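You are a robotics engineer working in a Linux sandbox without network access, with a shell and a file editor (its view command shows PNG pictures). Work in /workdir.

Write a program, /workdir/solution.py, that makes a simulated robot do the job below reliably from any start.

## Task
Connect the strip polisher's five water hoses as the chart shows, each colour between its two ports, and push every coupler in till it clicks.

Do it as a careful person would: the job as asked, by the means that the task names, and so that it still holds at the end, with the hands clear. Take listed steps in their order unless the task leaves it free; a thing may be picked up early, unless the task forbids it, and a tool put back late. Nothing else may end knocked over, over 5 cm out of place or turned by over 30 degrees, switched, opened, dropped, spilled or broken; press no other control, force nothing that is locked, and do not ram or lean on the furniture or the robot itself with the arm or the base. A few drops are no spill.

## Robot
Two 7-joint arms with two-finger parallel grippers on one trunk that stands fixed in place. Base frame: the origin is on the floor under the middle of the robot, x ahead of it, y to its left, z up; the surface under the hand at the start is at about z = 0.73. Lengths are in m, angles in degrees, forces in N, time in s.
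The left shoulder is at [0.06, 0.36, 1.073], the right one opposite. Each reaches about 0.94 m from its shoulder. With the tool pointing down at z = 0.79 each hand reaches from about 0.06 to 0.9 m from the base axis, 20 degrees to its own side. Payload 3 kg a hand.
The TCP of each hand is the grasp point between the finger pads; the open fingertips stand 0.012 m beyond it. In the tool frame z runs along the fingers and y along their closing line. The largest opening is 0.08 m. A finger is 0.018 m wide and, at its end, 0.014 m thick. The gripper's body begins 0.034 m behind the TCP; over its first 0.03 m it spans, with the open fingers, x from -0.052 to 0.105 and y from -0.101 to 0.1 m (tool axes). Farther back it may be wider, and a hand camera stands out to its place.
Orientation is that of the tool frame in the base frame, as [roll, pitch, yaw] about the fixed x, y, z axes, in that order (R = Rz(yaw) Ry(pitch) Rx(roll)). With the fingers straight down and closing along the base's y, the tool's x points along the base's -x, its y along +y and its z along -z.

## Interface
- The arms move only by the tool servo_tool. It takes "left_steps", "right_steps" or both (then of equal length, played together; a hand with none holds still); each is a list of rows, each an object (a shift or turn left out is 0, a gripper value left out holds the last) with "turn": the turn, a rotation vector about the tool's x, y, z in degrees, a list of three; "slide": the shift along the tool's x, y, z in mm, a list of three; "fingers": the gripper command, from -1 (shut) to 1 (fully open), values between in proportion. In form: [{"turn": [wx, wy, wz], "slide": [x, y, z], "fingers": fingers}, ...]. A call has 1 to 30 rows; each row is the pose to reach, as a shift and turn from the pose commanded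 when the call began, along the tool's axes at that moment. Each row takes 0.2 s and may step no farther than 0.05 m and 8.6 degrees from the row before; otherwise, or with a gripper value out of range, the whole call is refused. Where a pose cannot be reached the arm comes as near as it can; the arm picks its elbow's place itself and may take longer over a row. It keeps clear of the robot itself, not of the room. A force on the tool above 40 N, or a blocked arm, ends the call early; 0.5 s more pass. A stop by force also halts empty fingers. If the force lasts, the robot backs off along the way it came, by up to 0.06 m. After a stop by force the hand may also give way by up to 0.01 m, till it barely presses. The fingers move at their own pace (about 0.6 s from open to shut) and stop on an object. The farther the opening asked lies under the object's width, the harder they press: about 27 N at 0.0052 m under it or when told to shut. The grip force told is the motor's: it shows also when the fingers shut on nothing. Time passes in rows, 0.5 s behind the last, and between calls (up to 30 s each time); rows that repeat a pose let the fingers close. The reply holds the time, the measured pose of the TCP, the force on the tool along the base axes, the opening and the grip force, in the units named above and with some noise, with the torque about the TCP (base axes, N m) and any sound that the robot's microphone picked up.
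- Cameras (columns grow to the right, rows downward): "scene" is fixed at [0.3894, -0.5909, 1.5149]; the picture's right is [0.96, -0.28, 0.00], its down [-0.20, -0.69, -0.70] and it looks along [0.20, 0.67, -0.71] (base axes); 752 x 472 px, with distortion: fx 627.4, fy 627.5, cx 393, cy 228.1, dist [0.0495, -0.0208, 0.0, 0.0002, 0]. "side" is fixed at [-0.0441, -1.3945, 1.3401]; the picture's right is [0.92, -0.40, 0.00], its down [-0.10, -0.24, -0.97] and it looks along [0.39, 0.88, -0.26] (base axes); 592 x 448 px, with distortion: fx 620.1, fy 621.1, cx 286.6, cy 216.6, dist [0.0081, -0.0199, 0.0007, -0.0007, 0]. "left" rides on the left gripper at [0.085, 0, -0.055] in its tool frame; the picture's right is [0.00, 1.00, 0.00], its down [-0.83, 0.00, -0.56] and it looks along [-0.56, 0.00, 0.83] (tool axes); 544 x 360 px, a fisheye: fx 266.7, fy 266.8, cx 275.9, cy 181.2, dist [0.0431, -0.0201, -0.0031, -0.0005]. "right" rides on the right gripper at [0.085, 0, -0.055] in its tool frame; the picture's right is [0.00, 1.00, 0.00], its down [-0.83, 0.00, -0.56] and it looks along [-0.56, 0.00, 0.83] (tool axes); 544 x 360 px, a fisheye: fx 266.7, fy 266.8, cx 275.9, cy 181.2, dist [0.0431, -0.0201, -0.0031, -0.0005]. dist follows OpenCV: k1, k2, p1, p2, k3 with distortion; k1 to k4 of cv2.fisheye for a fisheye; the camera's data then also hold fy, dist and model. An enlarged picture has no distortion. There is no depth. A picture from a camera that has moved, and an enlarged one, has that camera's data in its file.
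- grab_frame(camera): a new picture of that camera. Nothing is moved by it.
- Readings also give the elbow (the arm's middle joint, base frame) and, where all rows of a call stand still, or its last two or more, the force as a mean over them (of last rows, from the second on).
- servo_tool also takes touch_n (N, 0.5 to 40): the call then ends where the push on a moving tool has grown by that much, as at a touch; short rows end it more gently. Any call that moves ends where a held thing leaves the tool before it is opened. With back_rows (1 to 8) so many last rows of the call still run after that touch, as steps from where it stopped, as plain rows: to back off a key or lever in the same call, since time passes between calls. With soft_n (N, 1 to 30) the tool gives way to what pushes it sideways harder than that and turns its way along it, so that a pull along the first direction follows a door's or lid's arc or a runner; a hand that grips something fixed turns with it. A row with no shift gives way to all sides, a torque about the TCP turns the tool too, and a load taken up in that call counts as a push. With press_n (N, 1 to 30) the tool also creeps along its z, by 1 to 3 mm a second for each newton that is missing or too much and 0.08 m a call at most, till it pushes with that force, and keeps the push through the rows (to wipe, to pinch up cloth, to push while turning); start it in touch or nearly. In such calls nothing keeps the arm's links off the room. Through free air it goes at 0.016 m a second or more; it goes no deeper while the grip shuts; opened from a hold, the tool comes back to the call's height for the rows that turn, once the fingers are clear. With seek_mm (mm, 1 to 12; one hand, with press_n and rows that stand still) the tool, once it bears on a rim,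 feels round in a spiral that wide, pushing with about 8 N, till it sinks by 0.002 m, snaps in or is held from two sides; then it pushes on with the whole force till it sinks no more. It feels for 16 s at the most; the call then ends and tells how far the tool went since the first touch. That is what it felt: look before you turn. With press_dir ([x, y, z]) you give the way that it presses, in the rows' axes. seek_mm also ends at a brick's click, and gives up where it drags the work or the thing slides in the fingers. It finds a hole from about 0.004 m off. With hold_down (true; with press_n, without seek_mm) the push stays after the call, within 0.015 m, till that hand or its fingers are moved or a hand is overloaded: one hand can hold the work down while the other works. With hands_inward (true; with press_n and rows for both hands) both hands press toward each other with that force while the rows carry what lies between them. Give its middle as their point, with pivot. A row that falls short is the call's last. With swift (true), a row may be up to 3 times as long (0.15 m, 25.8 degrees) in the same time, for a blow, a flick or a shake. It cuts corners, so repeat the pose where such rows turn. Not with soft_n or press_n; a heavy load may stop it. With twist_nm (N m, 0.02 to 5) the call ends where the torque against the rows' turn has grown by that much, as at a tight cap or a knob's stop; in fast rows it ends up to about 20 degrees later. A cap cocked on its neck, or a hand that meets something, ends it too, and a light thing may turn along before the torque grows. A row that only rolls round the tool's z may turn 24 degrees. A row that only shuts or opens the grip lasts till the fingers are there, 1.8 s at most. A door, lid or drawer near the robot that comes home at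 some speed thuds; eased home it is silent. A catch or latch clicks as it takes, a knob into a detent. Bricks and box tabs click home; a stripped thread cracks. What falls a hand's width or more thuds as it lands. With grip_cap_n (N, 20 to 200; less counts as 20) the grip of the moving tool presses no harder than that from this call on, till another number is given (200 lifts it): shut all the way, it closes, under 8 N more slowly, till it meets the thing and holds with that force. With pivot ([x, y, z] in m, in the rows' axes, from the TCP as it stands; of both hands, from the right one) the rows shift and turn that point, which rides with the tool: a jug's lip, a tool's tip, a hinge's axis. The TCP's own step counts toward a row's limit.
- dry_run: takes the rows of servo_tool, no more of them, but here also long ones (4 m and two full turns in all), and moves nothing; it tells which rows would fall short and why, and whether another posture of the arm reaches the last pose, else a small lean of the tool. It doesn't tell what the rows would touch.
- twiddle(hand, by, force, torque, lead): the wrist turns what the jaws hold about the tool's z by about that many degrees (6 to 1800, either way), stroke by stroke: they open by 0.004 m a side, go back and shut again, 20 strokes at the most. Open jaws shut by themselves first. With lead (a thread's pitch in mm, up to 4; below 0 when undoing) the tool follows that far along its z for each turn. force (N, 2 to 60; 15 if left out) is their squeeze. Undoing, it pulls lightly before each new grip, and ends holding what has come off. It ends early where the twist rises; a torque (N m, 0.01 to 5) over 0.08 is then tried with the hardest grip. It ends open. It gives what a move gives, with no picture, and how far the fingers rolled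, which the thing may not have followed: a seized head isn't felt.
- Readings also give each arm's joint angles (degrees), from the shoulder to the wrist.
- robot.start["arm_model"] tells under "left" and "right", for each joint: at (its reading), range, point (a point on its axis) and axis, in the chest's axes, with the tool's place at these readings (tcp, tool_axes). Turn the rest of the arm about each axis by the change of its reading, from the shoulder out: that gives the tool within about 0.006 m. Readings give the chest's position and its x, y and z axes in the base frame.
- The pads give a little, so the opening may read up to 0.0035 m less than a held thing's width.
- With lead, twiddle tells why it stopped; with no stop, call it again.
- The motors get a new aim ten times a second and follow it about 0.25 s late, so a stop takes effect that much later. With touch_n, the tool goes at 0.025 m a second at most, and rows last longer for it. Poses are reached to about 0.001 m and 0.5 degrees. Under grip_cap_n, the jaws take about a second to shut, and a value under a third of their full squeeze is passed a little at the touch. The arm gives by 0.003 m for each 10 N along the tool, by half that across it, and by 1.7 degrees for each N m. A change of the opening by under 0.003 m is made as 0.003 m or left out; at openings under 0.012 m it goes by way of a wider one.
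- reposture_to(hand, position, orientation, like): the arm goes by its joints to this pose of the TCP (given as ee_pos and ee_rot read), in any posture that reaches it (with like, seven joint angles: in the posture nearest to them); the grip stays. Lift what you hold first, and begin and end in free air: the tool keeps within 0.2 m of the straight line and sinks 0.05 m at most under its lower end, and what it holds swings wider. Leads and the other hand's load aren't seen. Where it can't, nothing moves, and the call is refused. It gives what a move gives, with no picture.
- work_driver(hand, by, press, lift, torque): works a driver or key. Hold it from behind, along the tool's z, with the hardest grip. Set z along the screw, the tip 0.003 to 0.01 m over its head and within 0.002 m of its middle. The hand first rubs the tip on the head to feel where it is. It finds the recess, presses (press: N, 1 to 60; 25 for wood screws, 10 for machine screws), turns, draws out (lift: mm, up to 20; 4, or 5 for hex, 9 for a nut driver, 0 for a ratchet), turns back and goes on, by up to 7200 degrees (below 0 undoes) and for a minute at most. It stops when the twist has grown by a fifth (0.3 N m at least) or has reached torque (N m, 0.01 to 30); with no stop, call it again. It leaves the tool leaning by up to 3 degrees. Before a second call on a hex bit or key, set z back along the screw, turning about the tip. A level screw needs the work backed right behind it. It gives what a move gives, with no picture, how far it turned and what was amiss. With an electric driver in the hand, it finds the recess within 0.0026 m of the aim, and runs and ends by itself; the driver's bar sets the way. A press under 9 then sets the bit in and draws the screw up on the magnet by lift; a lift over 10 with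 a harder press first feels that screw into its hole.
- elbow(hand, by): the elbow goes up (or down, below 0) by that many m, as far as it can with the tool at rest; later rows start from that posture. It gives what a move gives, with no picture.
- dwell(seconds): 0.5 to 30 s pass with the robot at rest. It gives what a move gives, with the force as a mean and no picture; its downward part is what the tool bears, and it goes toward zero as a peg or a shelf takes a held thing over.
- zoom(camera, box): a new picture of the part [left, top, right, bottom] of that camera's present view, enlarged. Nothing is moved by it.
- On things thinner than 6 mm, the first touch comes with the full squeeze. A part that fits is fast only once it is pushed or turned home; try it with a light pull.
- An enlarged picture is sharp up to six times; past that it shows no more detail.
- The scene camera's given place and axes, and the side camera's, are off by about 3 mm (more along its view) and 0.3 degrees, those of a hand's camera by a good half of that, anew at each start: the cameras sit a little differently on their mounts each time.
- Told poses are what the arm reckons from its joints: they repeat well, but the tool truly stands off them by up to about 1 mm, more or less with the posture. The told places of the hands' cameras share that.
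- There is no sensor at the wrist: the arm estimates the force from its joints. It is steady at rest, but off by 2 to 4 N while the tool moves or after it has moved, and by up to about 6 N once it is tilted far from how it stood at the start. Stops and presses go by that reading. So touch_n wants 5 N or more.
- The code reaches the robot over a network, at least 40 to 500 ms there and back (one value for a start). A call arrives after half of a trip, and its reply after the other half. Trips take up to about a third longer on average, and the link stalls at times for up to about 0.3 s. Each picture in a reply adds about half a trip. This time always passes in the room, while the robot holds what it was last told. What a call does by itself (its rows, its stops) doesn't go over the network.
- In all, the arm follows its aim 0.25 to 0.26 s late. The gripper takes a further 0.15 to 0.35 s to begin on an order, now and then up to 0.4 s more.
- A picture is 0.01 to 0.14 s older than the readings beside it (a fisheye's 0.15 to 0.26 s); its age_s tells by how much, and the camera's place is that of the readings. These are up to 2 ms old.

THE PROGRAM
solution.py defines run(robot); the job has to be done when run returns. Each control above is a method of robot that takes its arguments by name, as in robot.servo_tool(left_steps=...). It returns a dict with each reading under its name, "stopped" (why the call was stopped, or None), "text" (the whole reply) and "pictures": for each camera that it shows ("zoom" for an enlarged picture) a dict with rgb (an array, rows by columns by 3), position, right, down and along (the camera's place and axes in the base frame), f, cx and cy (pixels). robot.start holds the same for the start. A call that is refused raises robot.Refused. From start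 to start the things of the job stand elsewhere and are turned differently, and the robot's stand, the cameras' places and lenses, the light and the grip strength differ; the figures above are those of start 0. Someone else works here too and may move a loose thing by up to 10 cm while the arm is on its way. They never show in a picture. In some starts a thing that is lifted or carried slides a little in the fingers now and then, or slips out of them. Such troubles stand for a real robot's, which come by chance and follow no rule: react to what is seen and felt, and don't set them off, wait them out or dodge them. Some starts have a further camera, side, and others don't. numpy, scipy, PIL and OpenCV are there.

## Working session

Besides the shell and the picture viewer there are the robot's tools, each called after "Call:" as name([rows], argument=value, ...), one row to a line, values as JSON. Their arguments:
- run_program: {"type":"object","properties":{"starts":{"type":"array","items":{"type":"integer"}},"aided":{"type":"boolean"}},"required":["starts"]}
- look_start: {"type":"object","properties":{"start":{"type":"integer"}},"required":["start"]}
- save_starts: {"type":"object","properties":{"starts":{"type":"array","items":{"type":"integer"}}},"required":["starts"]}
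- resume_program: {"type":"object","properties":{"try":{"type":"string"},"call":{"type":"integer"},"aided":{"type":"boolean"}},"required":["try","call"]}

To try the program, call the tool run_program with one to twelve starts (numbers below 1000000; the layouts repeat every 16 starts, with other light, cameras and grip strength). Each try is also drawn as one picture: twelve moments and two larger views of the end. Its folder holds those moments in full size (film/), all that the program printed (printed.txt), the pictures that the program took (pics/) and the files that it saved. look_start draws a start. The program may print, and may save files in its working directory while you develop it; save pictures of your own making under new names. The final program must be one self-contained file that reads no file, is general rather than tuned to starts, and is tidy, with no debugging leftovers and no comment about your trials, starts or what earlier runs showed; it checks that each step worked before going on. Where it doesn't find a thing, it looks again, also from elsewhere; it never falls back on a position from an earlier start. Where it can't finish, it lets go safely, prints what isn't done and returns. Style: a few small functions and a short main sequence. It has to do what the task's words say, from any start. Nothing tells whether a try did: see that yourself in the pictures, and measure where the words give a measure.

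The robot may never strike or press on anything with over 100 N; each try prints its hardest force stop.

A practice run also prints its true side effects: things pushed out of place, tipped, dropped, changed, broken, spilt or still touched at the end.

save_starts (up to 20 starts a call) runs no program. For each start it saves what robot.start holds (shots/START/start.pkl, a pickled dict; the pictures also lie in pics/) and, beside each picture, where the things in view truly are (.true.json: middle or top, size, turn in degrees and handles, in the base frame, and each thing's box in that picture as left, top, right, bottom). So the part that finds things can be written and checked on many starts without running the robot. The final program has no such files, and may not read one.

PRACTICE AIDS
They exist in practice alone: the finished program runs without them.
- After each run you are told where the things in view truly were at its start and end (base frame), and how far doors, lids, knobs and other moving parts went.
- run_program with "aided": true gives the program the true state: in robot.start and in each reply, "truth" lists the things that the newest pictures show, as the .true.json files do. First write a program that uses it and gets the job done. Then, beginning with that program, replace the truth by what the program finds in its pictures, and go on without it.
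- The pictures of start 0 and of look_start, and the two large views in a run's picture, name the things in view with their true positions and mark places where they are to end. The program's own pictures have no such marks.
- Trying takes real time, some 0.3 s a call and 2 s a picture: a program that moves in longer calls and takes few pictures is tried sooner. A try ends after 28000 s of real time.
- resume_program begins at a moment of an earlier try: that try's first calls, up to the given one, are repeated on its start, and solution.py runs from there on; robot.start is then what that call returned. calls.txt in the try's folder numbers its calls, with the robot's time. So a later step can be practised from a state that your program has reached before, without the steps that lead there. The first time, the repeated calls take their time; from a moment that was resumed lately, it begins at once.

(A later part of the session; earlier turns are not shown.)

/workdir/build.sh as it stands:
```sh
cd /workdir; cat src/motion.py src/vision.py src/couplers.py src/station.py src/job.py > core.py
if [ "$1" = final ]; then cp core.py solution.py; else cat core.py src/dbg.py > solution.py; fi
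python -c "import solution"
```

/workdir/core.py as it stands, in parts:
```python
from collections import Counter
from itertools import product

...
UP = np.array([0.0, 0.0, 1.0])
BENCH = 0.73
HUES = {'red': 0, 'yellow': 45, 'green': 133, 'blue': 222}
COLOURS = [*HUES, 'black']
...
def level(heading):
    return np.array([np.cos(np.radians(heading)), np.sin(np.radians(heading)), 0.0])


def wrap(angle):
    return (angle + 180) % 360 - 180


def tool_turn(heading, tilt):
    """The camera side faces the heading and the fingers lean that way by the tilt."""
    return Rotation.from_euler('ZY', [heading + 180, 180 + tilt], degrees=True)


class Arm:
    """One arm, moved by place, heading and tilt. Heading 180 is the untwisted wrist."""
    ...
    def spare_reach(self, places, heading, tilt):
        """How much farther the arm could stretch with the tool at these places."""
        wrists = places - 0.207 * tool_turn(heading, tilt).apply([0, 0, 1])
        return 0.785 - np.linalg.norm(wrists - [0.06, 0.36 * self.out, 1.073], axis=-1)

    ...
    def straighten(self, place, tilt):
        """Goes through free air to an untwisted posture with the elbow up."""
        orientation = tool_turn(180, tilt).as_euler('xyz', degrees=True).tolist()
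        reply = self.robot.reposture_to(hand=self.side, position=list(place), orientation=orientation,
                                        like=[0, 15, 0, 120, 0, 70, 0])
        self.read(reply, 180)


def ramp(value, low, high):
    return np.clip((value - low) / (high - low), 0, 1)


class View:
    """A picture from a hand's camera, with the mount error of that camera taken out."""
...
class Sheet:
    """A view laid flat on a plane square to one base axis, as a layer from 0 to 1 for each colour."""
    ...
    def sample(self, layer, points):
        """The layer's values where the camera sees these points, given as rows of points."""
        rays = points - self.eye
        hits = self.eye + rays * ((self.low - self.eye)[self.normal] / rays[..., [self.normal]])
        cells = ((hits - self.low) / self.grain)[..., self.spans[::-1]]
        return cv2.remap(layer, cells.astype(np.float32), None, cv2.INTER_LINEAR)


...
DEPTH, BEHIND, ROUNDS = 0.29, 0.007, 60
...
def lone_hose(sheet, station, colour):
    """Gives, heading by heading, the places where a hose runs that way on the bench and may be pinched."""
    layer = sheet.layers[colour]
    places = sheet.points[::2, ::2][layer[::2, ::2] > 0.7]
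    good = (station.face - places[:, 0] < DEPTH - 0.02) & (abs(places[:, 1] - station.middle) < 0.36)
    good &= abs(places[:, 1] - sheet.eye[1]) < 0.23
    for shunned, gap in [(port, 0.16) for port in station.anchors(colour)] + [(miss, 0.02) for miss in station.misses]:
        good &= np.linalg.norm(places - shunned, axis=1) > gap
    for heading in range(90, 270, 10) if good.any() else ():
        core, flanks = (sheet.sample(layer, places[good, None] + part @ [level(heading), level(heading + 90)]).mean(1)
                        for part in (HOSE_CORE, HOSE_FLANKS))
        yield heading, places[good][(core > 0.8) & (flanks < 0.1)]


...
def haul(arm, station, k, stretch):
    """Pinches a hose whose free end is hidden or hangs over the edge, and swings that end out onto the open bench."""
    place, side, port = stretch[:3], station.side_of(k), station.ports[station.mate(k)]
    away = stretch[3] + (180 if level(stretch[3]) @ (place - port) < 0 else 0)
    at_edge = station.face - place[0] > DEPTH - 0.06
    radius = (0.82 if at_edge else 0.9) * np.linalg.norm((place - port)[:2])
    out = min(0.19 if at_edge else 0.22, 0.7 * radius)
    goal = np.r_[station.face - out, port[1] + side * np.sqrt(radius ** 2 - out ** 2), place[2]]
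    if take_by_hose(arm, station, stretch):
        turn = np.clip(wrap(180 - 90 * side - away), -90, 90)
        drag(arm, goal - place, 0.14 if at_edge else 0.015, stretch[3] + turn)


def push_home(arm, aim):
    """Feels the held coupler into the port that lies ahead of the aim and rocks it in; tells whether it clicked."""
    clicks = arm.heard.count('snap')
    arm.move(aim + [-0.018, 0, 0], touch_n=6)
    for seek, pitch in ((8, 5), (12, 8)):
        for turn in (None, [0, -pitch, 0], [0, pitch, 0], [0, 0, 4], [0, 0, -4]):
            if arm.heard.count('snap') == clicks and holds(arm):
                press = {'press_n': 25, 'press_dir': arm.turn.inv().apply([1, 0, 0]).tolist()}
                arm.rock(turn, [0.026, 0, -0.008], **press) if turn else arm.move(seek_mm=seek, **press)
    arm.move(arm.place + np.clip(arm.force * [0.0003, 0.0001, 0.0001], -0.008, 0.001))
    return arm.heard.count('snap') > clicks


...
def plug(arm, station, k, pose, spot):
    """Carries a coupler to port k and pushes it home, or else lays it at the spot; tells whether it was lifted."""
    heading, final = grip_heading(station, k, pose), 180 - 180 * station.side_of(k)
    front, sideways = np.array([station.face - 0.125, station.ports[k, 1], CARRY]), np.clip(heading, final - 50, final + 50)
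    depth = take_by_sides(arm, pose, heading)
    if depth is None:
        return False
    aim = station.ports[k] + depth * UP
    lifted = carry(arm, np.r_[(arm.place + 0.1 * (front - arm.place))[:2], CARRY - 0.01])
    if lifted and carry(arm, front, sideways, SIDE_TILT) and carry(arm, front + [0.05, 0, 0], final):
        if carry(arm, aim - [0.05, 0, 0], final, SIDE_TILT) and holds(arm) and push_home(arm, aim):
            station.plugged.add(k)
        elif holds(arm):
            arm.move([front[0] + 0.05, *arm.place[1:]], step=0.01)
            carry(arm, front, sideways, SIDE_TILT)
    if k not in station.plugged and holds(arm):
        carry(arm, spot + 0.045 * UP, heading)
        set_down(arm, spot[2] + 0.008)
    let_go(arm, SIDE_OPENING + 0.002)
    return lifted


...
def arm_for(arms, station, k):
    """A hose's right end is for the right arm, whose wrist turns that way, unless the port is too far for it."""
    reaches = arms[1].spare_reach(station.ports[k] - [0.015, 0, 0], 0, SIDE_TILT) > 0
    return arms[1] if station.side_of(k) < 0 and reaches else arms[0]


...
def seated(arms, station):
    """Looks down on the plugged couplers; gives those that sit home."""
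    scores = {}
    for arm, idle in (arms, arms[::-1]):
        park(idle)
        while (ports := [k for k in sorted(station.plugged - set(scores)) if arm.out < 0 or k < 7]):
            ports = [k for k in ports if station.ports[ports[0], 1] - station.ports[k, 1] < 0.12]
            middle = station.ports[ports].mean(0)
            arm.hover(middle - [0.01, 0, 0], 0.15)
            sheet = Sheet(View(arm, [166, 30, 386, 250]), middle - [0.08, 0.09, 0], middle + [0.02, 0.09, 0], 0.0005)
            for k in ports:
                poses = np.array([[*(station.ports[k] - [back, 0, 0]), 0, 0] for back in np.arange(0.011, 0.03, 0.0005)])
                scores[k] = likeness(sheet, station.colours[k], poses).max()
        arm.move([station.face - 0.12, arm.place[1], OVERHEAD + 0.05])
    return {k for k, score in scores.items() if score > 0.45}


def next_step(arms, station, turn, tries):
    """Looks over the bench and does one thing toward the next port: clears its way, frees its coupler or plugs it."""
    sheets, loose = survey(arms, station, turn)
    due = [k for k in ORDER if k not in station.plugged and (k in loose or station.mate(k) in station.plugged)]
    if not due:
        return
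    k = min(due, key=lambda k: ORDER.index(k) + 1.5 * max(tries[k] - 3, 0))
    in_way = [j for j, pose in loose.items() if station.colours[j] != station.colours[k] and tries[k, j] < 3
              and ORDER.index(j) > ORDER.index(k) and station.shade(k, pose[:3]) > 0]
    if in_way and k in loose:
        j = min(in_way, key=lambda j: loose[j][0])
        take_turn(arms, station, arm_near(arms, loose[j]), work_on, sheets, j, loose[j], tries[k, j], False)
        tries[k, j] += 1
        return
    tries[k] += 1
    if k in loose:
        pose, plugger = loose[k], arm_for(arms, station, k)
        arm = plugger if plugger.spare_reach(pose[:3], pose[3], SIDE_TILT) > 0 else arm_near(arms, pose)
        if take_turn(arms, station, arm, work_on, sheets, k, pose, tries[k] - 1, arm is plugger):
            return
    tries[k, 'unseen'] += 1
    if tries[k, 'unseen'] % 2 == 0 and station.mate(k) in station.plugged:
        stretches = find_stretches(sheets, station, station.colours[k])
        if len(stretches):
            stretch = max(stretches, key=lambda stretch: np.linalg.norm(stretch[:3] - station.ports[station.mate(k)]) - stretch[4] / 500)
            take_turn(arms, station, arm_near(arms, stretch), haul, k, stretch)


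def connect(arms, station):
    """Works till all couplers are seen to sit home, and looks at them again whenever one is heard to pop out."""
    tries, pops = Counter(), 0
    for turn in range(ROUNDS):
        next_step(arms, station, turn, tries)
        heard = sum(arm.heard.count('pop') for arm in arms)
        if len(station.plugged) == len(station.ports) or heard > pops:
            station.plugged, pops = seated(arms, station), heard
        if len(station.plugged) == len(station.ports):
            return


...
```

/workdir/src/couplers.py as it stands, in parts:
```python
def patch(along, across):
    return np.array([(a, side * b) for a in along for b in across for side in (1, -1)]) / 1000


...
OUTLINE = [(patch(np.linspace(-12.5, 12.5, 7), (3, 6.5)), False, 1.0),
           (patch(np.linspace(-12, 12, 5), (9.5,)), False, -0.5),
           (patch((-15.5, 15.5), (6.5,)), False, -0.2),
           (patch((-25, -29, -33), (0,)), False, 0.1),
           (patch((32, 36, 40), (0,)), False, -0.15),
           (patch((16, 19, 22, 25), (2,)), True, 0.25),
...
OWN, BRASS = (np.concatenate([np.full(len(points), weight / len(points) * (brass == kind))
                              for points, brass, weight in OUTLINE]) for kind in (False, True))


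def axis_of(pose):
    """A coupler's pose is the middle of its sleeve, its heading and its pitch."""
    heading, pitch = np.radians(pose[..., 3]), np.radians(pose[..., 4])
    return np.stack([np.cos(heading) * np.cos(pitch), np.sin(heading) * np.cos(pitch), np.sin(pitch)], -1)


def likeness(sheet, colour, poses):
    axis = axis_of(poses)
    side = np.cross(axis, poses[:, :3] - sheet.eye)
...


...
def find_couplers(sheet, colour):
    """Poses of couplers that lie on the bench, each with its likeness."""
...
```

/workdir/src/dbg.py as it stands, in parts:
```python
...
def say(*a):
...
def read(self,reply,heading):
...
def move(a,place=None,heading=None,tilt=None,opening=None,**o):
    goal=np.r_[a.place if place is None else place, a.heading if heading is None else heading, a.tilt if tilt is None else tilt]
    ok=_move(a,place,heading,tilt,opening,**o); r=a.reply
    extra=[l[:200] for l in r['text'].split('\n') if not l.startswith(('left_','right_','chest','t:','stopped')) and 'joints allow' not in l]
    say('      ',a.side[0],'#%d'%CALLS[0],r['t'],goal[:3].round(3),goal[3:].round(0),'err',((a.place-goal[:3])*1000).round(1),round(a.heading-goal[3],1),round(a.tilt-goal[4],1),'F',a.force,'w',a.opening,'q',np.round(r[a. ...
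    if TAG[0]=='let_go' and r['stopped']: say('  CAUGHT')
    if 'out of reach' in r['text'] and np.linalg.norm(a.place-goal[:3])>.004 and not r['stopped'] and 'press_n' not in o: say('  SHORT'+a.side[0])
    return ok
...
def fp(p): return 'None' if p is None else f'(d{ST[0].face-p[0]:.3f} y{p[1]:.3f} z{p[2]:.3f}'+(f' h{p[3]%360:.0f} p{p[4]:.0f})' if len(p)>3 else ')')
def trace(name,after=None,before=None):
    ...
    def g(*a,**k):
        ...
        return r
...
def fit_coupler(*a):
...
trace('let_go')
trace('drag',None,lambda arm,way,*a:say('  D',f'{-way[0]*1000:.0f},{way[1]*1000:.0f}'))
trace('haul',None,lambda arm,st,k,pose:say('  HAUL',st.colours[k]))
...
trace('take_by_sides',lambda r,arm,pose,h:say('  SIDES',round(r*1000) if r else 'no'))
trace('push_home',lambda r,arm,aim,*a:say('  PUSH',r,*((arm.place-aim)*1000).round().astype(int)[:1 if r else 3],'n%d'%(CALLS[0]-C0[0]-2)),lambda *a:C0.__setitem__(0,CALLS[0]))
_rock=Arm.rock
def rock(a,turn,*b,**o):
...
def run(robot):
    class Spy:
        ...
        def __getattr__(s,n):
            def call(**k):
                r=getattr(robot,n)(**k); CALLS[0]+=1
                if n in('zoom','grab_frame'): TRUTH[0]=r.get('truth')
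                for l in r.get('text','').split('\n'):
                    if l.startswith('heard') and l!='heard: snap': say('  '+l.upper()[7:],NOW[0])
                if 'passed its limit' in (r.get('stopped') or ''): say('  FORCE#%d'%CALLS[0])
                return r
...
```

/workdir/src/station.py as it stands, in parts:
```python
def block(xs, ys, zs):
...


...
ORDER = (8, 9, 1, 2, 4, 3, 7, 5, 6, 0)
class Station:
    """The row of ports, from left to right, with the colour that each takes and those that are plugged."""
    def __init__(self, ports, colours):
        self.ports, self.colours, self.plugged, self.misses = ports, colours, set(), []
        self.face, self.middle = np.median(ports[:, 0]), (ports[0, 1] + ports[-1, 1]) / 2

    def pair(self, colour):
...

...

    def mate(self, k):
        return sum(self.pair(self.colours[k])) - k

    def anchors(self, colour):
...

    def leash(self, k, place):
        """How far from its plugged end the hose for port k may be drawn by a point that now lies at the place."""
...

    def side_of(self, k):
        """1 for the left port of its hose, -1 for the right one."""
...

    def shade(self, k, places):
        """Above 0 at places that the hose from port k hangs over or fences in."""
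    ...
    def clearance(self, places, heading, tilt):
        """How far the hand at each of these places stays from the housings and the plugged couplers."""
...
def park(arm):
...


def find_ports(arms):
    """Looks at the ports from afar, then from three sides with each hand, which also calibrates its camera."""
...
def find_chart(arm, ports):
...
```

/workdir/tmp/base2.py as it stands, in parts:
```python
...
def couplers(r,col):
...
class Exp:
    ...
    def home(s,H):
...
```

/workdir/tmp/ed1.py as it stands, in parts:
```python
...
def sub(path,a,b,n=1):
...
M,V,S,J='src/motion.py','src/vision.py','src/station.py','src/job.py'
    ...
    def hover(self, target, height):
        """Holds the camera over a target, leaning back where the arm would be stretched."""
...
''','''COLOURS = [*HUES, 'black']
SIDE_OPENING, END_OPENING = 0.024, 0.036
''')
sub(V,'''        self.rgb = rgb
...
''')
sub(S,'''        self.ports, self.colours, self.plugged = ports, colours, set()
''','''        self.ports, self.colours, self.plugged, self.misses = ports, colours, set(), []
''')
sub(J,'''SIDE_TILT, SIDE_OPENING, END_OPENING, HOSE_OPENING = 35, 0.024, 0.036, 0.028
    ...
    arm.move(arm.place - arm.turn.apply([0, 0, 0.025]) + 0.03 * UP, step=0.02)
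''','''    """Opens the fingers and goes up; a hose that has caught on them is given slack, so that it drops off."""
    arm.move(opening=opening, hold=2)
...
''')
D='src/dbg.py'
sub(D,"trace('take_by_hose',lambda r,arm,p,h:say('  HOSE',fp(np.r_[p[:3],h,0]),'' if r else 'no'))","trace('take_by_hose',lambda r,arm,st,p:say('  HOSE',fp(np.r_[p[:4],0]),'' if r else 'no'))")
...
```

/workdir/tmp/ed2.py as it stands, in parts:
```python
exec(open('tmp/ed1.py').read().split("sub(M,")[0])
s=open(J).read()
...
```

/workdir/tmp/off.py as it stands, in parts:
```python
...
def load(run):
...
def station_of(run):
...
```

```bash
cd /workdir && mkdir -p old/src_021 && cp src/*.py old/src_021/ && cat > src/plan.py <<'E'


def lookout(arm, station):
    return np.array([station.face - 0.135, station.middle + 0.19 * arm.out, BENCH + 0.25])


def loose_ends(station, sheets, colour):
    """The poses of a hose's unplugged couplers, each under the port that it is to go to."""
    free, poses = station.free(colour), []
    fits = [fit for sheet in sheets if free for fit in find_couplers(sheet, colour)]
    for pose, score in sorted(fits, key=lambda fit: -fit[1]):
        enough = 0.75 if station.face - pose[0] < DEPTH - 0.005 else 0.95
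        if score > enough and all(np.linalg.norm(pose[:3] - other[:3]) > 0.025 for other in poses):
            poses.append(pose)
    poses = poses[:len(free)]
    leftness = [pose[1] + 0.2 * axis_of(pose)[1] for pose in poses]
    divide = np.mean(leftness if len(poses) == 2 else station.ports[station.pair(colour), 1])
    return {free[0] if left > divide else free[-1]: pose for left, pose in zip(leftness, poses)}


def survey(arms, station, turn):
    """Looks over the bench with both hands, each turn from a new place; gives the sheets and the loose couplers."""
    sheets = []
    for arm in arms:
        arm.move(lookout(arm, station) + [0, 0.03 * np.sin(2 * turn), 0], 180, 15, SIDE_OPENING, hold=3)
        middle = station.middle + 0.18 * arm.out
        sheets.append(Sheet(View(arm), [station.face - DEPTH - 0.045, middle - 0.27, RESTING],
                            [station.face + 0.008, middle + 0.27, RESTING], 0.001))
    return sheets, {k: pose for colour in COLOURS for k, pose in loose_ends(station, sheets, colour).items()}


def cover(sheets, colour, pose):
    """How much of another hose is in the space where the fingers would come down."""
    room = block(np.linspace(-0.025, 0.008, 12), np.linspace(-0.019, 0.019, 14), np.linspace(0.01, 0.05, 11))
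    points = (pose[:3] + room @ [level(pose[3]), level(pose[3] + 90), UP])[None]
    return max((np.minimum(*(sheet.sample(sheet.layers[other], points) for sheet in sheets)) > 0.6).sum()
               for other in others(colour))


def inspect(arm, colour, pose):
    """Looks closely from two sides; gives the coupler's pose, or None, and whether another hose covers it."""
    sheets, middle, around = [], np.r_[pose[:2], RESTING], np.array([0.07, 0.07, 0])
    for side in (1, -1):
        arm.hover(middle + 0.045 * side * level(pose[3] % 180 + 90), OVERHEAD - RESTING)
        sheets.append(Sheet(View(arm, [176, 45, 376, 245]), middle - around, middle + around, 0.0005))
    fits = [fit_coupler(sheets, colour, pose + [0, 0, up, flip, 0], [0.004, 0.004, 0.005, 6, 8])
            for up in (-0.012, 0, 0.015) for flip in (0, 180)]
    pose, score = max(fits, key=lambda fit: fit[1])
    pose[4] *= ramp(abs(pose[2] - RESTING), 0.001, 0.005)
    return (pose if score > 0.9 else None), cover(sheets, colour, pose) > 35


def seated(arms, station):
    """Looks down on the plugged couplers; gives those that sit home."""
    scores = {}
    for arm, idle in (arms, arms[::-1]):
        park(idle)
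        while ports := [k for k in sorted(station.plugged - set(scores)) if arm.out < 0 or k < 7]:
            ports = [k for k in ports if station.ports[ports[0], 1] - station.ports[k, 1] < 0.12]
            middle = station.ports[ports].mean(0)
            arm.hover(middle - [0.01, 0, 0], 0.15)
            sheet = Sheet(View(arm, [166, 30, 386, 250]), middle - [0.08, 0.09, 0], middle + [0.02, 0.09, 0], 0.0005)
            for k in ports:
                poses = np.pad(station.ports[k] - block(np.arange(0.011, 0.019, 0.0005), 0, 0), ((0, 0), (0, 2)))
                scores[k] = likeness(sheet, station.colours[k], poses).max()
        arm.move([station.face - 0.12, arm.place[1], OVERHEAD + 0.05])
    return {k for k, score in scores.items() if score > 0.5}


def clutter(sheets, places, heading, colours, margin):
    """How much of these hoses lies where the fingers come down beside each of the places."""
    points = places[:, None] + margin * FOOTPRINT @ [level(heading), level(heading + 90)]
    layers = [sheet.sample(sheet.layers[colour], points) for sheet in sheets for colour in colours]
    return np.max([*layers, np.zeros(points.shape[:2])], axis=0).mean(-1)


def room_for(station, places, heading):
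    return station.clearance(places - BEHIND * level(heading) + 0.008 * UP, heading, SIDE_TILT)


def free_spot(station, sheets, k, pose, tries):
    """The nearest place where the coupler for port k can wait and be taken by its sides, with its hose slack."""
    colour = station.colours[k]
    spots = block(station.face - np.arange(0.08, DEPTH - 0.04, 0.004), pose[1] + np.arange(-0.12, 0.121, 0.004), RESTING)
    way, aloft = spots - pose[:3], [other for other in others(colour) if len(station.anchors(other))]
    cost = np.linalg.norm(way, axis=1) + 0.7 * np.maximum(-way @ level(pose[3]), 0)
    for margin in (0.4, 1.0, 1.4):
        cost += 0.25 * clutter(sheets, spots, pose[3], others(colour), margin)
        cost += 0.25 * clutter(sheets, spots + 0.025 * UP, pose[3], aloft, margin)
    ahead = [j for j in station.plugged | set(ORDER[:ORDER.index(k)]) if station.colours[j] != colour]
    cost += 0.3 * np.max([ramp(station.shade(j, spots), -0.1, 0.1) for j in ahead] + [0 * cost], axis=0)
    cost += 2.5 * np.maximum(station.side_of(k) * (station.ports[k, 1] - spots[:, 1]), 0)
    limits = [0.022 + 0.005 * min(tries, 4) - room_for(station, spots, pose[3]),
              0.02 + 0.01 * min(tries, 3) - np.linalg.norm(way, axis=1),
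              abs(spots[:, 1] - station.middle) - 0.38,
              np.linalg.norm(spots - station.ports[station.mate(k)], axis=1) - station.leash(k, pose[:3])]
    return spots[np.argmin(cost + 10 * np.maximum(limits, 0).sum(0))]


def pull_goal(station, colour, place, pose, spot):
    """Where to take a pinched place of a hose, so that its coupler follows to the spot and isn't shoved at the ports."""
    goals = block(station.face - np.arange(0.08, DEPTH - 0.05, 0.005), place[1] + np.arange(-0.15, 0.15, 0.005), RESTING)
    ahead = pose[:3] - place
    cost = np.linalg.norm(goals - spot + 1.2 * ahead, axis=1) + 0.5 * np.maximum(station.face - 0.2 - goals[:, 0], 0)
    limits = [np.linalg.norm(goals - port, axis=1) - np.linalg.norm(place - port) for port in station.anchors(colour)]
    limits.append((goals - place) @ ahead * max(ahead[0], 0) / (ahead @ ahead))
    return goals[np.argmin(cost + 10 * np.maximum(limits, 0).sum(0))]


def hose_runs(sheet, station, colour):
    """Gives, heading by heading, the places where a hose runs that way on the bench and may be pinched."""
    layer = sheet.layers[colour]
    places = sheet.points[::2, ::2][layer[::2, ::2] > 0.7]
    good = (station.face - places[:, 0] < DEPTH - 0.02) & (abs(places[:, 1] - station.middle) < 0.36)
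    good &= abs(places[:, 1] - sheet.eye[1]) < 0.23
    for shunned, gap in [(port, 0.16) for port in station.anchors(colour)] + [(miss, 0.02) for miss in station.misses]:
        good &= np.linalg.norm(places - shunned, axis=1) > gap
    for heading in range(90, 270, 10) if good.any() else ():
        core, flanks = (sheet.sample(layer, places[good, None] + part @ [level(heading), level(heading + 90)]).mean(1)
                        for part in (HOSE_CORE, HOSE_FLANKS))
        yield heading, places[good][(core > 0.8) & (flanks < 0.1)]


def hose_grips(station, sheets, colour):
    """All pinches of a hose that the hand has room for, square to the hose or askew."""
    for sheet, skew in product(sheets, (0, 20, 40)):
        for along, places in hose_runs(sheet, station, colour):
            heading, tilt = along + np.clip(180 - along, -skew, skew), -skew / 4
            if len(places):
                crowd = sum(clutter([sheet], places, heading + turn, others(colour), margin)
                            for turn in (0, 180) for margin in (0.45, 0.75 + skew / 100, 1.1 + skew / 100))
                places = places[(crowd < 0.12) & (station.clearance(places + 0.005 * UP, heading, tilt) > 0.004)]
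            for place in places:
                yield Grip(np.r_[place[:2], BENCH + 0.0125], heading, tilt, -UP,
                           SIDE_OPENING + 0.0004 * skew, (0.003, 0.01 + 0.0002 * skew))


def best_hose_grip(station, sheets, colour, distance, limit=np.inf):
    """The pinch with the least distance, by a measure of the caller's, or None; pinches askew count as farther."""
    grips = [(distance(grip.place) + 1.5 * (grip.opening - SIDE_OPENING), grip)
             for grip in hose_grips(station, sheets, colour)]
    return min([(limit, None), *grips], key=lambda pair: pair[0])[1]


def end_grip(station, sheets, colour, pose):
    """A pinch of the sleeve's two ends, which needs no room beside it, or None."""
    skew = wrap(2 * (pose[3] - 90)) / 2
    places = pose[:3] + np.outer((0, 0.004, -0.004), level(pose[3] + 90))
    crowd = sum(clutter(sheets, places, pose[3] + turn, others(colour), margin)
                for turn in (90, 270) for margin in (0.8, 1.2))
    place = places[np.argmin(crowd - [0.1, 0, 0])]
    for slip, tilt in [*product([0], (-10, -20, -27, -32, -37)), *product([10], (-10, -20))]:
        heading = 180 + skew - np.clip(skew, -slip, slip)
        inward = tool_turn(heading, tilt).apply([0, 0, 1])
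        if station.clearance(place - 0.017 * inward, heading, tilt) > 0.006:
            return Grip(place - 0.0165 * inward, heading, tilt, inward, 0.036, (0.024, 0.032))
    return None


def side_grip(arm, station, k, pose):
    """A grip across the sleeve, or None; its heading is counted so that the wrist untwists the hose on the way."""
    if room_for(station, pose[:3], pose[3]) < 0.005 or arm.spare_reach(pose[:3], pose[3], SIDE_TILT) < 0:
        return None
    side, axis = station.side_of(k), axis_of(pose)
    heading = 180 - 180 * side + side * ((side * pose[3] + 60) % 360 - 60)
    inward = np.cross(level(heading + 90), axis)
    return Grip(pose[:3] - BEHIND * axis - ABOVE * inward, heading, SIDE_TILT + pose[4], inward, SIDE_OPENING, SLEEVE)
E
cat > src/job.py <<'E'


def holds(arm, widths=SLEEVE):
    return widths[0] < arm.opening < widths[1]


def let_go(arm, opening):
    """Opens the fingers and goes up; a hose that has caught on them is given slack, so that it drops off."""
    arm.move(opening=opening, hold=2)
    arm.move(arm.place - arm.turn.apply([0, 0, 0.025]) + 0.03 * UP, touch_n=10)
    for _ in range(4):
        if arm.move([*arm.place[:2], OVERHEAD], opening=0.07, touch_n=10):
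            return
        arm.move(arm.place + 0.025 * level(np.degrees(np.arctan2(arm.force[1], arm.force[0]))), touch_n=10)
    arm.move([*arm.place[:2], OVERHEAD], step=0.01)


def take(arm, grip):
    """Lowers the open fingers till they touch, and shuts them; tells whether they hold what was meant."""
    above = grip.place - 0.05 * grip.inward
    if (arm.move([*above[:2], OVERHEAD], grip.heading, grip.tilt, grip.opening) and arm.move(above, step=0.025)
            and arm.move(grip.place - 0.022 * grip.inward, grip.heading, grip.tilt, step=0.01)):
        arm.move(grip.place + 0.003 * grip.inward, step=0.002, touch_n=6)
        arm.move(arm.place - 0.0007 * grip.inward)
        if (grip.place - arm.place) @ grip.inward < 0.0085 and arm.move(opening=0, hold=3) and holds(arm, grip.widths):
            return True
    let_go(arm, grip.opening)
    return False


def carry(arm, place, heading=None, tilt=None):
    """Moves what is held, and goes back a little where a hose snags; tells whether it got there."""
    start = np.r_[arm.place, arm.heading, arm.tilt]
    if arm.move(place, heading, tilt, touch_n=12):
        return True
    back = start - np.r_[arm.place, arm.heading, arm.tilt]
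    back *= 0.025 / max(np.linalg.norm(back[:3]), 0.025)
    arm.move(arm.place + back[:3], arm.heading + back[3], arm.tilt + back[4], step=0.01)
    return False


def set_down(arm, height):
    arm.move([*arm.place[:2], height - 0.002], step=0.003, touch_n=6)
    arm.move(arm.place + 0.001 * UP)
    let_go(arm, max(arm.opening + 0.013, SIDE_OPENING))


def drag(arm, grip, way, lift, turn=0):
    """Takes hold and moves a little above the bench, or higher if it snags there; tells whether it all went well."""
    if not take(arm, grip):
        return False
    goal = arm.place + way
    for height in (lift, lift + 0.05):
        climb = np.r_[(arm.place + (0.1 + 2 * lift) * (goal - arm.place))[:2], goal[2] + height]
        if arrived := carry(arm, climb) and carry(arm, goal + height * UP, grip.heading + turn):
            break
    held = holds(arm, grip.widths)
    set_down(arm, goal[2])
    return arrived and held


def fetch(arm, station, sheets, k, pose, covered, tries):
    """Moves the coupler for port k to a free spot, by another grip after each that failed."""
    colour, spot = station.colours[k], free_spot(station, sheets, k, pose, tries)
    neck, way = pose[:3] - 0.04 * axis_of(pose), spot - pose[:3]
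    hose = best_hose_grip(station, sheets, colour, lambda place: np.linalg.norm(place - neck), 0.1 + 0.05 * tries)
    options = [(end_grip(station, sheets, colour, pose), way, 0.012 if covered else 0.025),
               (hose, hose and (pull_goal(station, colour, hose.place, pose, spot) - hose.place) * [1, 1, 0], 0.012),
               (side_grip(arm, station, k, pose), way, 0.008)]
    options = [option for option in options if option[0]]
    if options:
        grip, way, lift = options[station.failures[k] % len(options)]
        if not drag(arm, grip, way, lift):
            station.failures[k] += 1
            station.misses.append(grip.place)


def haul(arm, station, k, grip):
    """Pinches a hose whose free end is hidden or hangs over the edge, and swings that end out onto the open bench."""
    side, port = station.side_of(k), station.ports[station.mate(k)]
    away = grip.heading + (180 if level(grip.heading) @ (grip.place - port) < 0 else 0)
    at_edge = station.face - grip.place[0] > DEPTH - 0.06
    radius = (0.82 if at_edge else 0.9) * np.linalg.norm((grip.place - port)[:2])
    out = min(0.19 if at_edge else 0.22, 0.7 * radius)
    goal = np.r_[station.face - out, port[1] + side * np.sqrt(radius ** 2 - out ** 2), grip.place[2]]
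    turn = np.clip(wrap(180 - 90 * side - away), -90, 90)
    if not drag(arm, grip, goal - grip.place, 0.14 if at_edge else 0.015, turn):
        station.misses.append(grip.place)


def push_home(arm, aim):
    """Feels the held coupler into the port that lies ahead of the aim and rocks it in; tells whether it clicked."""
    clicks = arm.heard.count('snap')
    arm.move(aim - [0.018, 0, 0], touch_n=6)
    for seek, pitch in ((8, 5), (12, 8)):
        for turn in (None, [0, -pitch, 0], [0, pitch, 0], [0, 0, 4], [0, 0, -4]):
            if arm.heard.count('snap') == clicks and holds(arm):
                press = {'press_n': 25, 'press_dir': arm.turn.inv().apply([1, 0, 0]).tolist()}
                if turn:
                    arm.rock(turn, [0.026, 0, -0.008], **press)
                else:
                    arm.move(seek_mm=seek, **press)
    arm.move(arm.place + np.clip(arm.force * [0.0003, 0.0001, 0.0001], -0.008, 0.001))
    return arm.heard.count('snap') > clicks


def plug(arm, station, k, grip, spot):
    """Carries a coupler to port k and pushes it home, or else lays it at the spot; tells whether it was lifted."""
    if not take(arm, grip):
        return False
    aim = station.ports[k] + (ABOVE + (grip.place - arm.place) @ grip.inward) * UP
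    front, final = np.array([station.face - 0.125, aim[1], CARRY]), 180 - 180 * station.side_of(k)
    sideways = np.clip(grip.heading, final - 50, final + 50)
    lifted = carry(arm, np.r_[(arm.place + 0.1 * (front - arm.place))[:2], CARRY - 0.01])
    if lifted and carry(arm, front, sideways, SIDE_TILT) and carry(arm, front + [0.05, 0, 0], final):
        if carry(arm, aim - [0.05, 0, 0], final, SIDE_TILT) and holds(arm) and push_home(arm, aim):
            station.plugged.add(k)
        elif holds(arm):
            arm.move([front[0] + 0.05, *arm.place[1:]], step=0.01)
            carry(arm, front, sideways, SIDE_TILT)
    if k in station.plugged or not holds(arm):
        let_go(arm, SIDE_OPENING + 0.002)
    else:
        carry(arm, spot + 0.045 * UP, grip.heading)
        set_down(arm, spot[2] + 0.008)
    return lifted


def work_on(arm, station, sheets, k, pose, tries, due):
    """Plugs a coupler that is due and can be taken by its sides, else frees it; tells whether it was found."""
    pose, covered = inspect(arm, station.colours[k], pose)
    grip = due and pose is not None and (not covered or tries % 3 == 0) and side_grip(arm, station, k, pose)
    if grip:
        if plug(arm, station, k, grip, free_spot(station, sheets, k, pose, tries)):
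            return True
        pose, covered = inspect(arm, station.colours[k], pose)
    if pose is not None:
        fetch(arm, station, sheets, k, pose, covered, tries)
    return pose is not None


def arm_near(arms, place):
    return arms[0] if place[1] > 0.05 else arms[1]


def arm_for(arms, station, k):
    """A hose's right end is for the right arm, whose wrist turns that way, unless the port is too far for it."""
    reaches = arms[1].spare_reach(station.ports[k] - [0.015, 0, 0], 0, SIDE_TILT) > 0
    return arms[1] if station.side_of(k) < 0 and reaches else arms[0]


def take_turn(arms, station, arm, task, *details):
    """Parks the other arm, lets this one do the task and brings it back to its lookout."""
    park(arms[arm is arms[0]])
    outcome = task(arm, station, *details)
    arm.move([station.face - 0.17, arm.place[1], OVERHEAD + 0.02])
    arm.straighten(lookout(arm, station), 15)
    return outcome


def recover(arms, station, sheets, k):
    """Goes after a coupler that can't be seen, by its hose, as far from the plugged end as it can be pinched."""
    port = station.ports[station.mate(k)]
    grip = best_hose_grip(station, sheets, station.colours[k], lambda place: -np.linalg.norm(place - port))
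    if grip:
        take_turn(arms, station, arm_near(arms, grip.place), haul, k, grip)


def next_step(arms, station, turn, tries):
    """Looks over the bench and does one thing toward the next port: clears its way, frees its coupler or plugs it."""
    sheets, loose = survey(arms, station, turn)
    due = [k for k in ORDER if k not in station.plugged and (k in loose or station.mate(k) in station.plugged)]
    if not due:
        return
    k = min(due, key=lambda k: ORDER.index(k) + 1.5 * max(tries[k] - 3, 0))
    in_way = [j for j, pose in loose.items() if station.colours[j] != station.colours[k] and tries[k, j] < 3
              and ORDER.index(j) > ORDER.index(k) and station.shade(k, pose[:3]) > 0]
    if in_way and k in loose:
        j = min(in_way, key=lambda j: loose[j][0])
        take_turn(arms, station, arm_near(arms, loose[j]), work_on, sheets, j, loose[j], tries[k, j], False)
        tries[k, j] += 1
        return
    tries[k] += 1
    if k in loose:
        pose, plugger = loose[k], arm_for(arms, station, k)
        arm = plugger if plugger.spare_reach(pose[:3], pose[3], SIDE_TILT) > 0 else arm_near(arms, pose)
        if take_turn(arms, station, arm, work_on, sheets, k, pose, tries[k] - 1, arm is plugger):
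            return
    tries[k, 'unseen'] += 1
    if tries[k, 'unseen'] % 2 == 0 and station.mate(k) in station.plugged:
        recover(arms, station, sheets, k)


def connect(arms, station):
    """Works till all couplers are seen to sit home, and looks at them again whenever one is heard to pop out."""
    tries, pops = Counter(), 0
    for turn in range(ROUNDS):
        next_step(arms, station, turn, tries)
        heard = sum(arm.heard.count('pop') for arm in arms)
        if not station.unplugged() or heard > pops:
            station.plugged, pops = seated(arms, station), heard
        if not station.unplugged():
            return


def run(robot):
    arms = [Arm(robot, 'left'), Arm(robot, 'right')]
    station = find_station(arms)
    if station is None:
        print('Not done: the ports or the chart could not be made out, so no hose is connected.')
        return
    try:
        connect(arms, station)
    except robot.Refused as refusal:
        print('Stopped, because the robot refused a move:', refusal)
        for arm in arms:
            if arm.place[2] < OVERHEAD - 0.01:
                let_go(arm, SIDE_OPENING)
    for arm in arms:
        park(arm)
    for k in station.unplugged():
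        print(f'Not done: the {station.colours[k]} hose is not plugged into port {k + 1}, counted from the left.')
E
cat > tmp/ed3.py <<'E'
exec(open('tmp/ed1.py').read().split("sub(M,")[0])
sub(M,'from collections import Counter\n','''"""Connects the strip polisher's five water hoses as its chart shows.

Lengths are in m and angles in degrees. A heading is a level direction, counted from the base's x toward its y.
A coupler's pose is the middle of its sleeve, its heading and its pitch. Ports are numbered from the left.
"""
from collections import Counter, namedtuple
''')
sub(M,'''BENCH = 0.73
''','''BENCH, DEPTH = 0.73, 0.29  # the bench's height, and its depth in front of the ports
RESTING, CARRY, OVERHEAD = BENCH + 0.008, BENCH + 0.08, BENCH + 0.18
''')
sub(M,'''SIDE_OPENING, END_OPENING = 0.024, 0.036
''','''ROUNDS = 60

# The grip across a coupler's sleeve: its tilt and opening, its place from the sleeve's middle, and the held width.
SIDE_TILT, SIDE_OPENING, BEHIND, ABOVE, SLEEVE = 35, 0.024, 0.007, 0.0075, (0.0125, 0.0175)
Grip = namedtuple('Grip', 'place heading tilt inward opening widths')
''')
sub(M,'''def wrap(angle):''','''def others(colour):
    return [other for other in COLOURS if other != colour]


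def wrap(angle):''')
sub(M,'''        reply = self.robot.reposture_to(hand=self.side, position=list(place), orientation=orientation,
                                        like=[0, 15, 0, 120, 0, 70, 0])
        self.read(reply, 180)
''','''        try:
            self.read(self.robot.reposture_to(hand=self.side, position=list(place), orientation=orientation,
                                              like=[0, 15, 0, 120, 0, 70, 0]), 180)
        except self.robot.Refused:
            self.move(place, 180, tilt)
''')
C='src/couplers.py'
sub(C,'''    """A coupler's pose is the middle of its sleeve, its heading and its pitch."""
''','')
sub(C,'''def axis_of(pose):''','''# Where the fingers come down beside a sleeve, and the middle and the two sides of a short run of hose.
FOOTPRINT = patch(np.linspace(-14, 6, 6), np.linspace(14, 26, 5))
HOSE_CORE, HOSE_FLANKS = patch(np.linspace(-18, 18, 7), (1,)), patch(np.linspace(-12, 12, 5), (8, 11))


def axis_of(pose):''')
sub(C,'''                              for points, brass, weight in OUTLINE]) for kind in (False, True))


''','''                              for points, brass, weight in OUTLINE]) for kind in (False, True))

''')
sub(S,'''        self.ports, self.colours, self.plugged, self.misses = ports, colours, set(), []
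''','''        self.ports, self.colours, self.plugged = ports, colours, set()
        self.failures, self.misses = Counter(), []
''')
sub(S,'''    def mate(self, k):''','''    def unplugged(self):
        return [k for k in range(len(self.ports)) if k not in self.plugged]

    def mate(self, k):''')
s=open(S).read()+'''

def find_station(arms):
    ports = find_ports(arms)
    colours = None if ports is None else find_chart(arms[0], ports)
    return colours and Station(ports, colours)
'''
open(S,'w').write(s)
D='src/dbg.py'
s=open(D).read()
a=s.index("trace('drag',"); b=s.index("trace('push_home'")
s=s[:a]+'''def kind(g): return 'S' if g.widths==SLEEVE else 'E' if g.widths[0]>.02 else 'H'
trace('drag',lambda r,arm,g,way,*a:say('  D' if r else '  Dfail',f'{-way[0]*1000:.0f},{way[1]*1000:.0f}'))
trace('haul',None,lambda arm,st,k,pose:say('  HAUL',st.colours[k]))
SH=[0]
def _take(r,arm,g):
    k=kind(g); say('  '+k+(fp(np.r_[g.place[:2],.738,g.heading,0])+(f' k{-4*g.tilt:.0f}' if g.tilt else '') if k=='H' else '')+(' no' if not r else f'{(ABOVE+(g.place-arm.place)@g.inward)*1000:.0f}' if k=='S' else ''))
trace('take',_take)
'''+s[b:]
s=s.replace("                r=getattr(robot,n)(**k); CALLS[0]+=1\n","                try: r=getattr(robot,n)(**k); CALLS[0]+=1\n                except robot.Refused as e: say('  REFUSED',n,str(e)[:150]); CALLS[0]+=1; raise\n")
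open(D,'w').write(s)
E
python tmp/ed3.py && sed -i 's#src/station.py src/job.py#src/station.py src/plan.py src/job.py#' build.sh && sh build.sh && cat > tmp/t3.py <<'E'
exec(open('/workdir/tmp/off.py').read())
import time
for run,i,k in (('020_start9',7,1),('020_start28',0,6),('021_start5',11,4),('021_start2',13,6)):
    st=station_of(run); V=[v for v in load(run) if v.tag=='survey']; col=st.colours[k]
    sheets=[Sheet(v,[st.face-DEPTH-.045,st.middle+.18*o-.27,RESTING],[st.face+.008,st.middle+.18*o+.27,RESTING],.001) for v,o in zip(V[2*i:2*i+2],(1,-1))]
    pose=loose_ends(st,sheets,col)[k]; t=time.time(); neck=pose[:3]-.04*axis_of(pose)
    h=best_hose_grip(st,sheets,col,lambda p:np.linalg.norm(p-neck),.15); print(pose,time.time()-t); print('  ',h); print('  ',end_grip(st,sheets,col,pose)); print('  ',free_spot(st,sheets,k,pose,0))
print(np.pad(st.ports[0] - block(np.arange(0.011, 0.012, 0.0005), 0, 0), ((0, 0), (0, 2))))
class A: out=1; spare_reach=Arm.spare_reach
print(side_grip(A(),st,4,np.array([.5,.3,.738,90,0])))
E
python tmp/t3.py
```

```text
[ 0.6971  0.2827  0.738  50.5869  0.    ] 0.3023977279663086
   Grip(place=array([0.6713, 0.254 , 0.7425]), heading=np.int64(200), tilt=-5.0, inward=array([-0., -0., -1.]), opening=0.032, widths=(0.003, 0.014))
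   None
   [0.6363 0.3867 0.738 ]
[  0.6928  -0.0345   0.738  298.265    0.    ] 0.3394780158996582
   Grip(place=array([0.6745, 0.0015, 0.7425]), heading=np.int64(160), tilt=-10.0, inward=array([-0., -0., -1.]), opening=0.04, widths=(0.003, 0.018000000000000002))
   None
   [ 0.5355 -0.1385  0.738 ]
[ 0.4638  0.382   0.738  91.1438  0.    ] 0.5904269218444824
   None
   Grip(place=array([0.4609, 0.382 , 0.7542]), heading=np.float64(181.1438485437588), tilt=-10, inward=array([ 0.1736,  0.0035, -0.9848]), opening=0.036, widths=(0.024, 0.032))
   [0.4383 0.434  0.738 ]
[  0.5561  -0.1085   0.738  275.6792   0.    ] 0.31743907928466797
   None
   Grip(place=array([ 0.5572, -0.1084,  0.7542]), heading=np.float64(185.67917175250278), tilt=-10, inward=array([ 0.1728,  0.0172, -0.9848]), opening=0.036, widths=(0.024, 0.032))
   [ 0.5154 -0.1445  0.738 ]
[[0.7164 0.454  0.781  0.     0.    ]
 [0.7159 0.454  0.781  0.     0.    ]
 [0.7154 0.454  0.781  0.     0.    ]]
Grip(place=array([0.5   , 0.293 , 0.7455]), heading=np.float64(90.0), tilt=np.float64(35.0), inward=array([ 0.,  0., -1.]), opening=0.024, widths=(0.0125, 0.0175))
```

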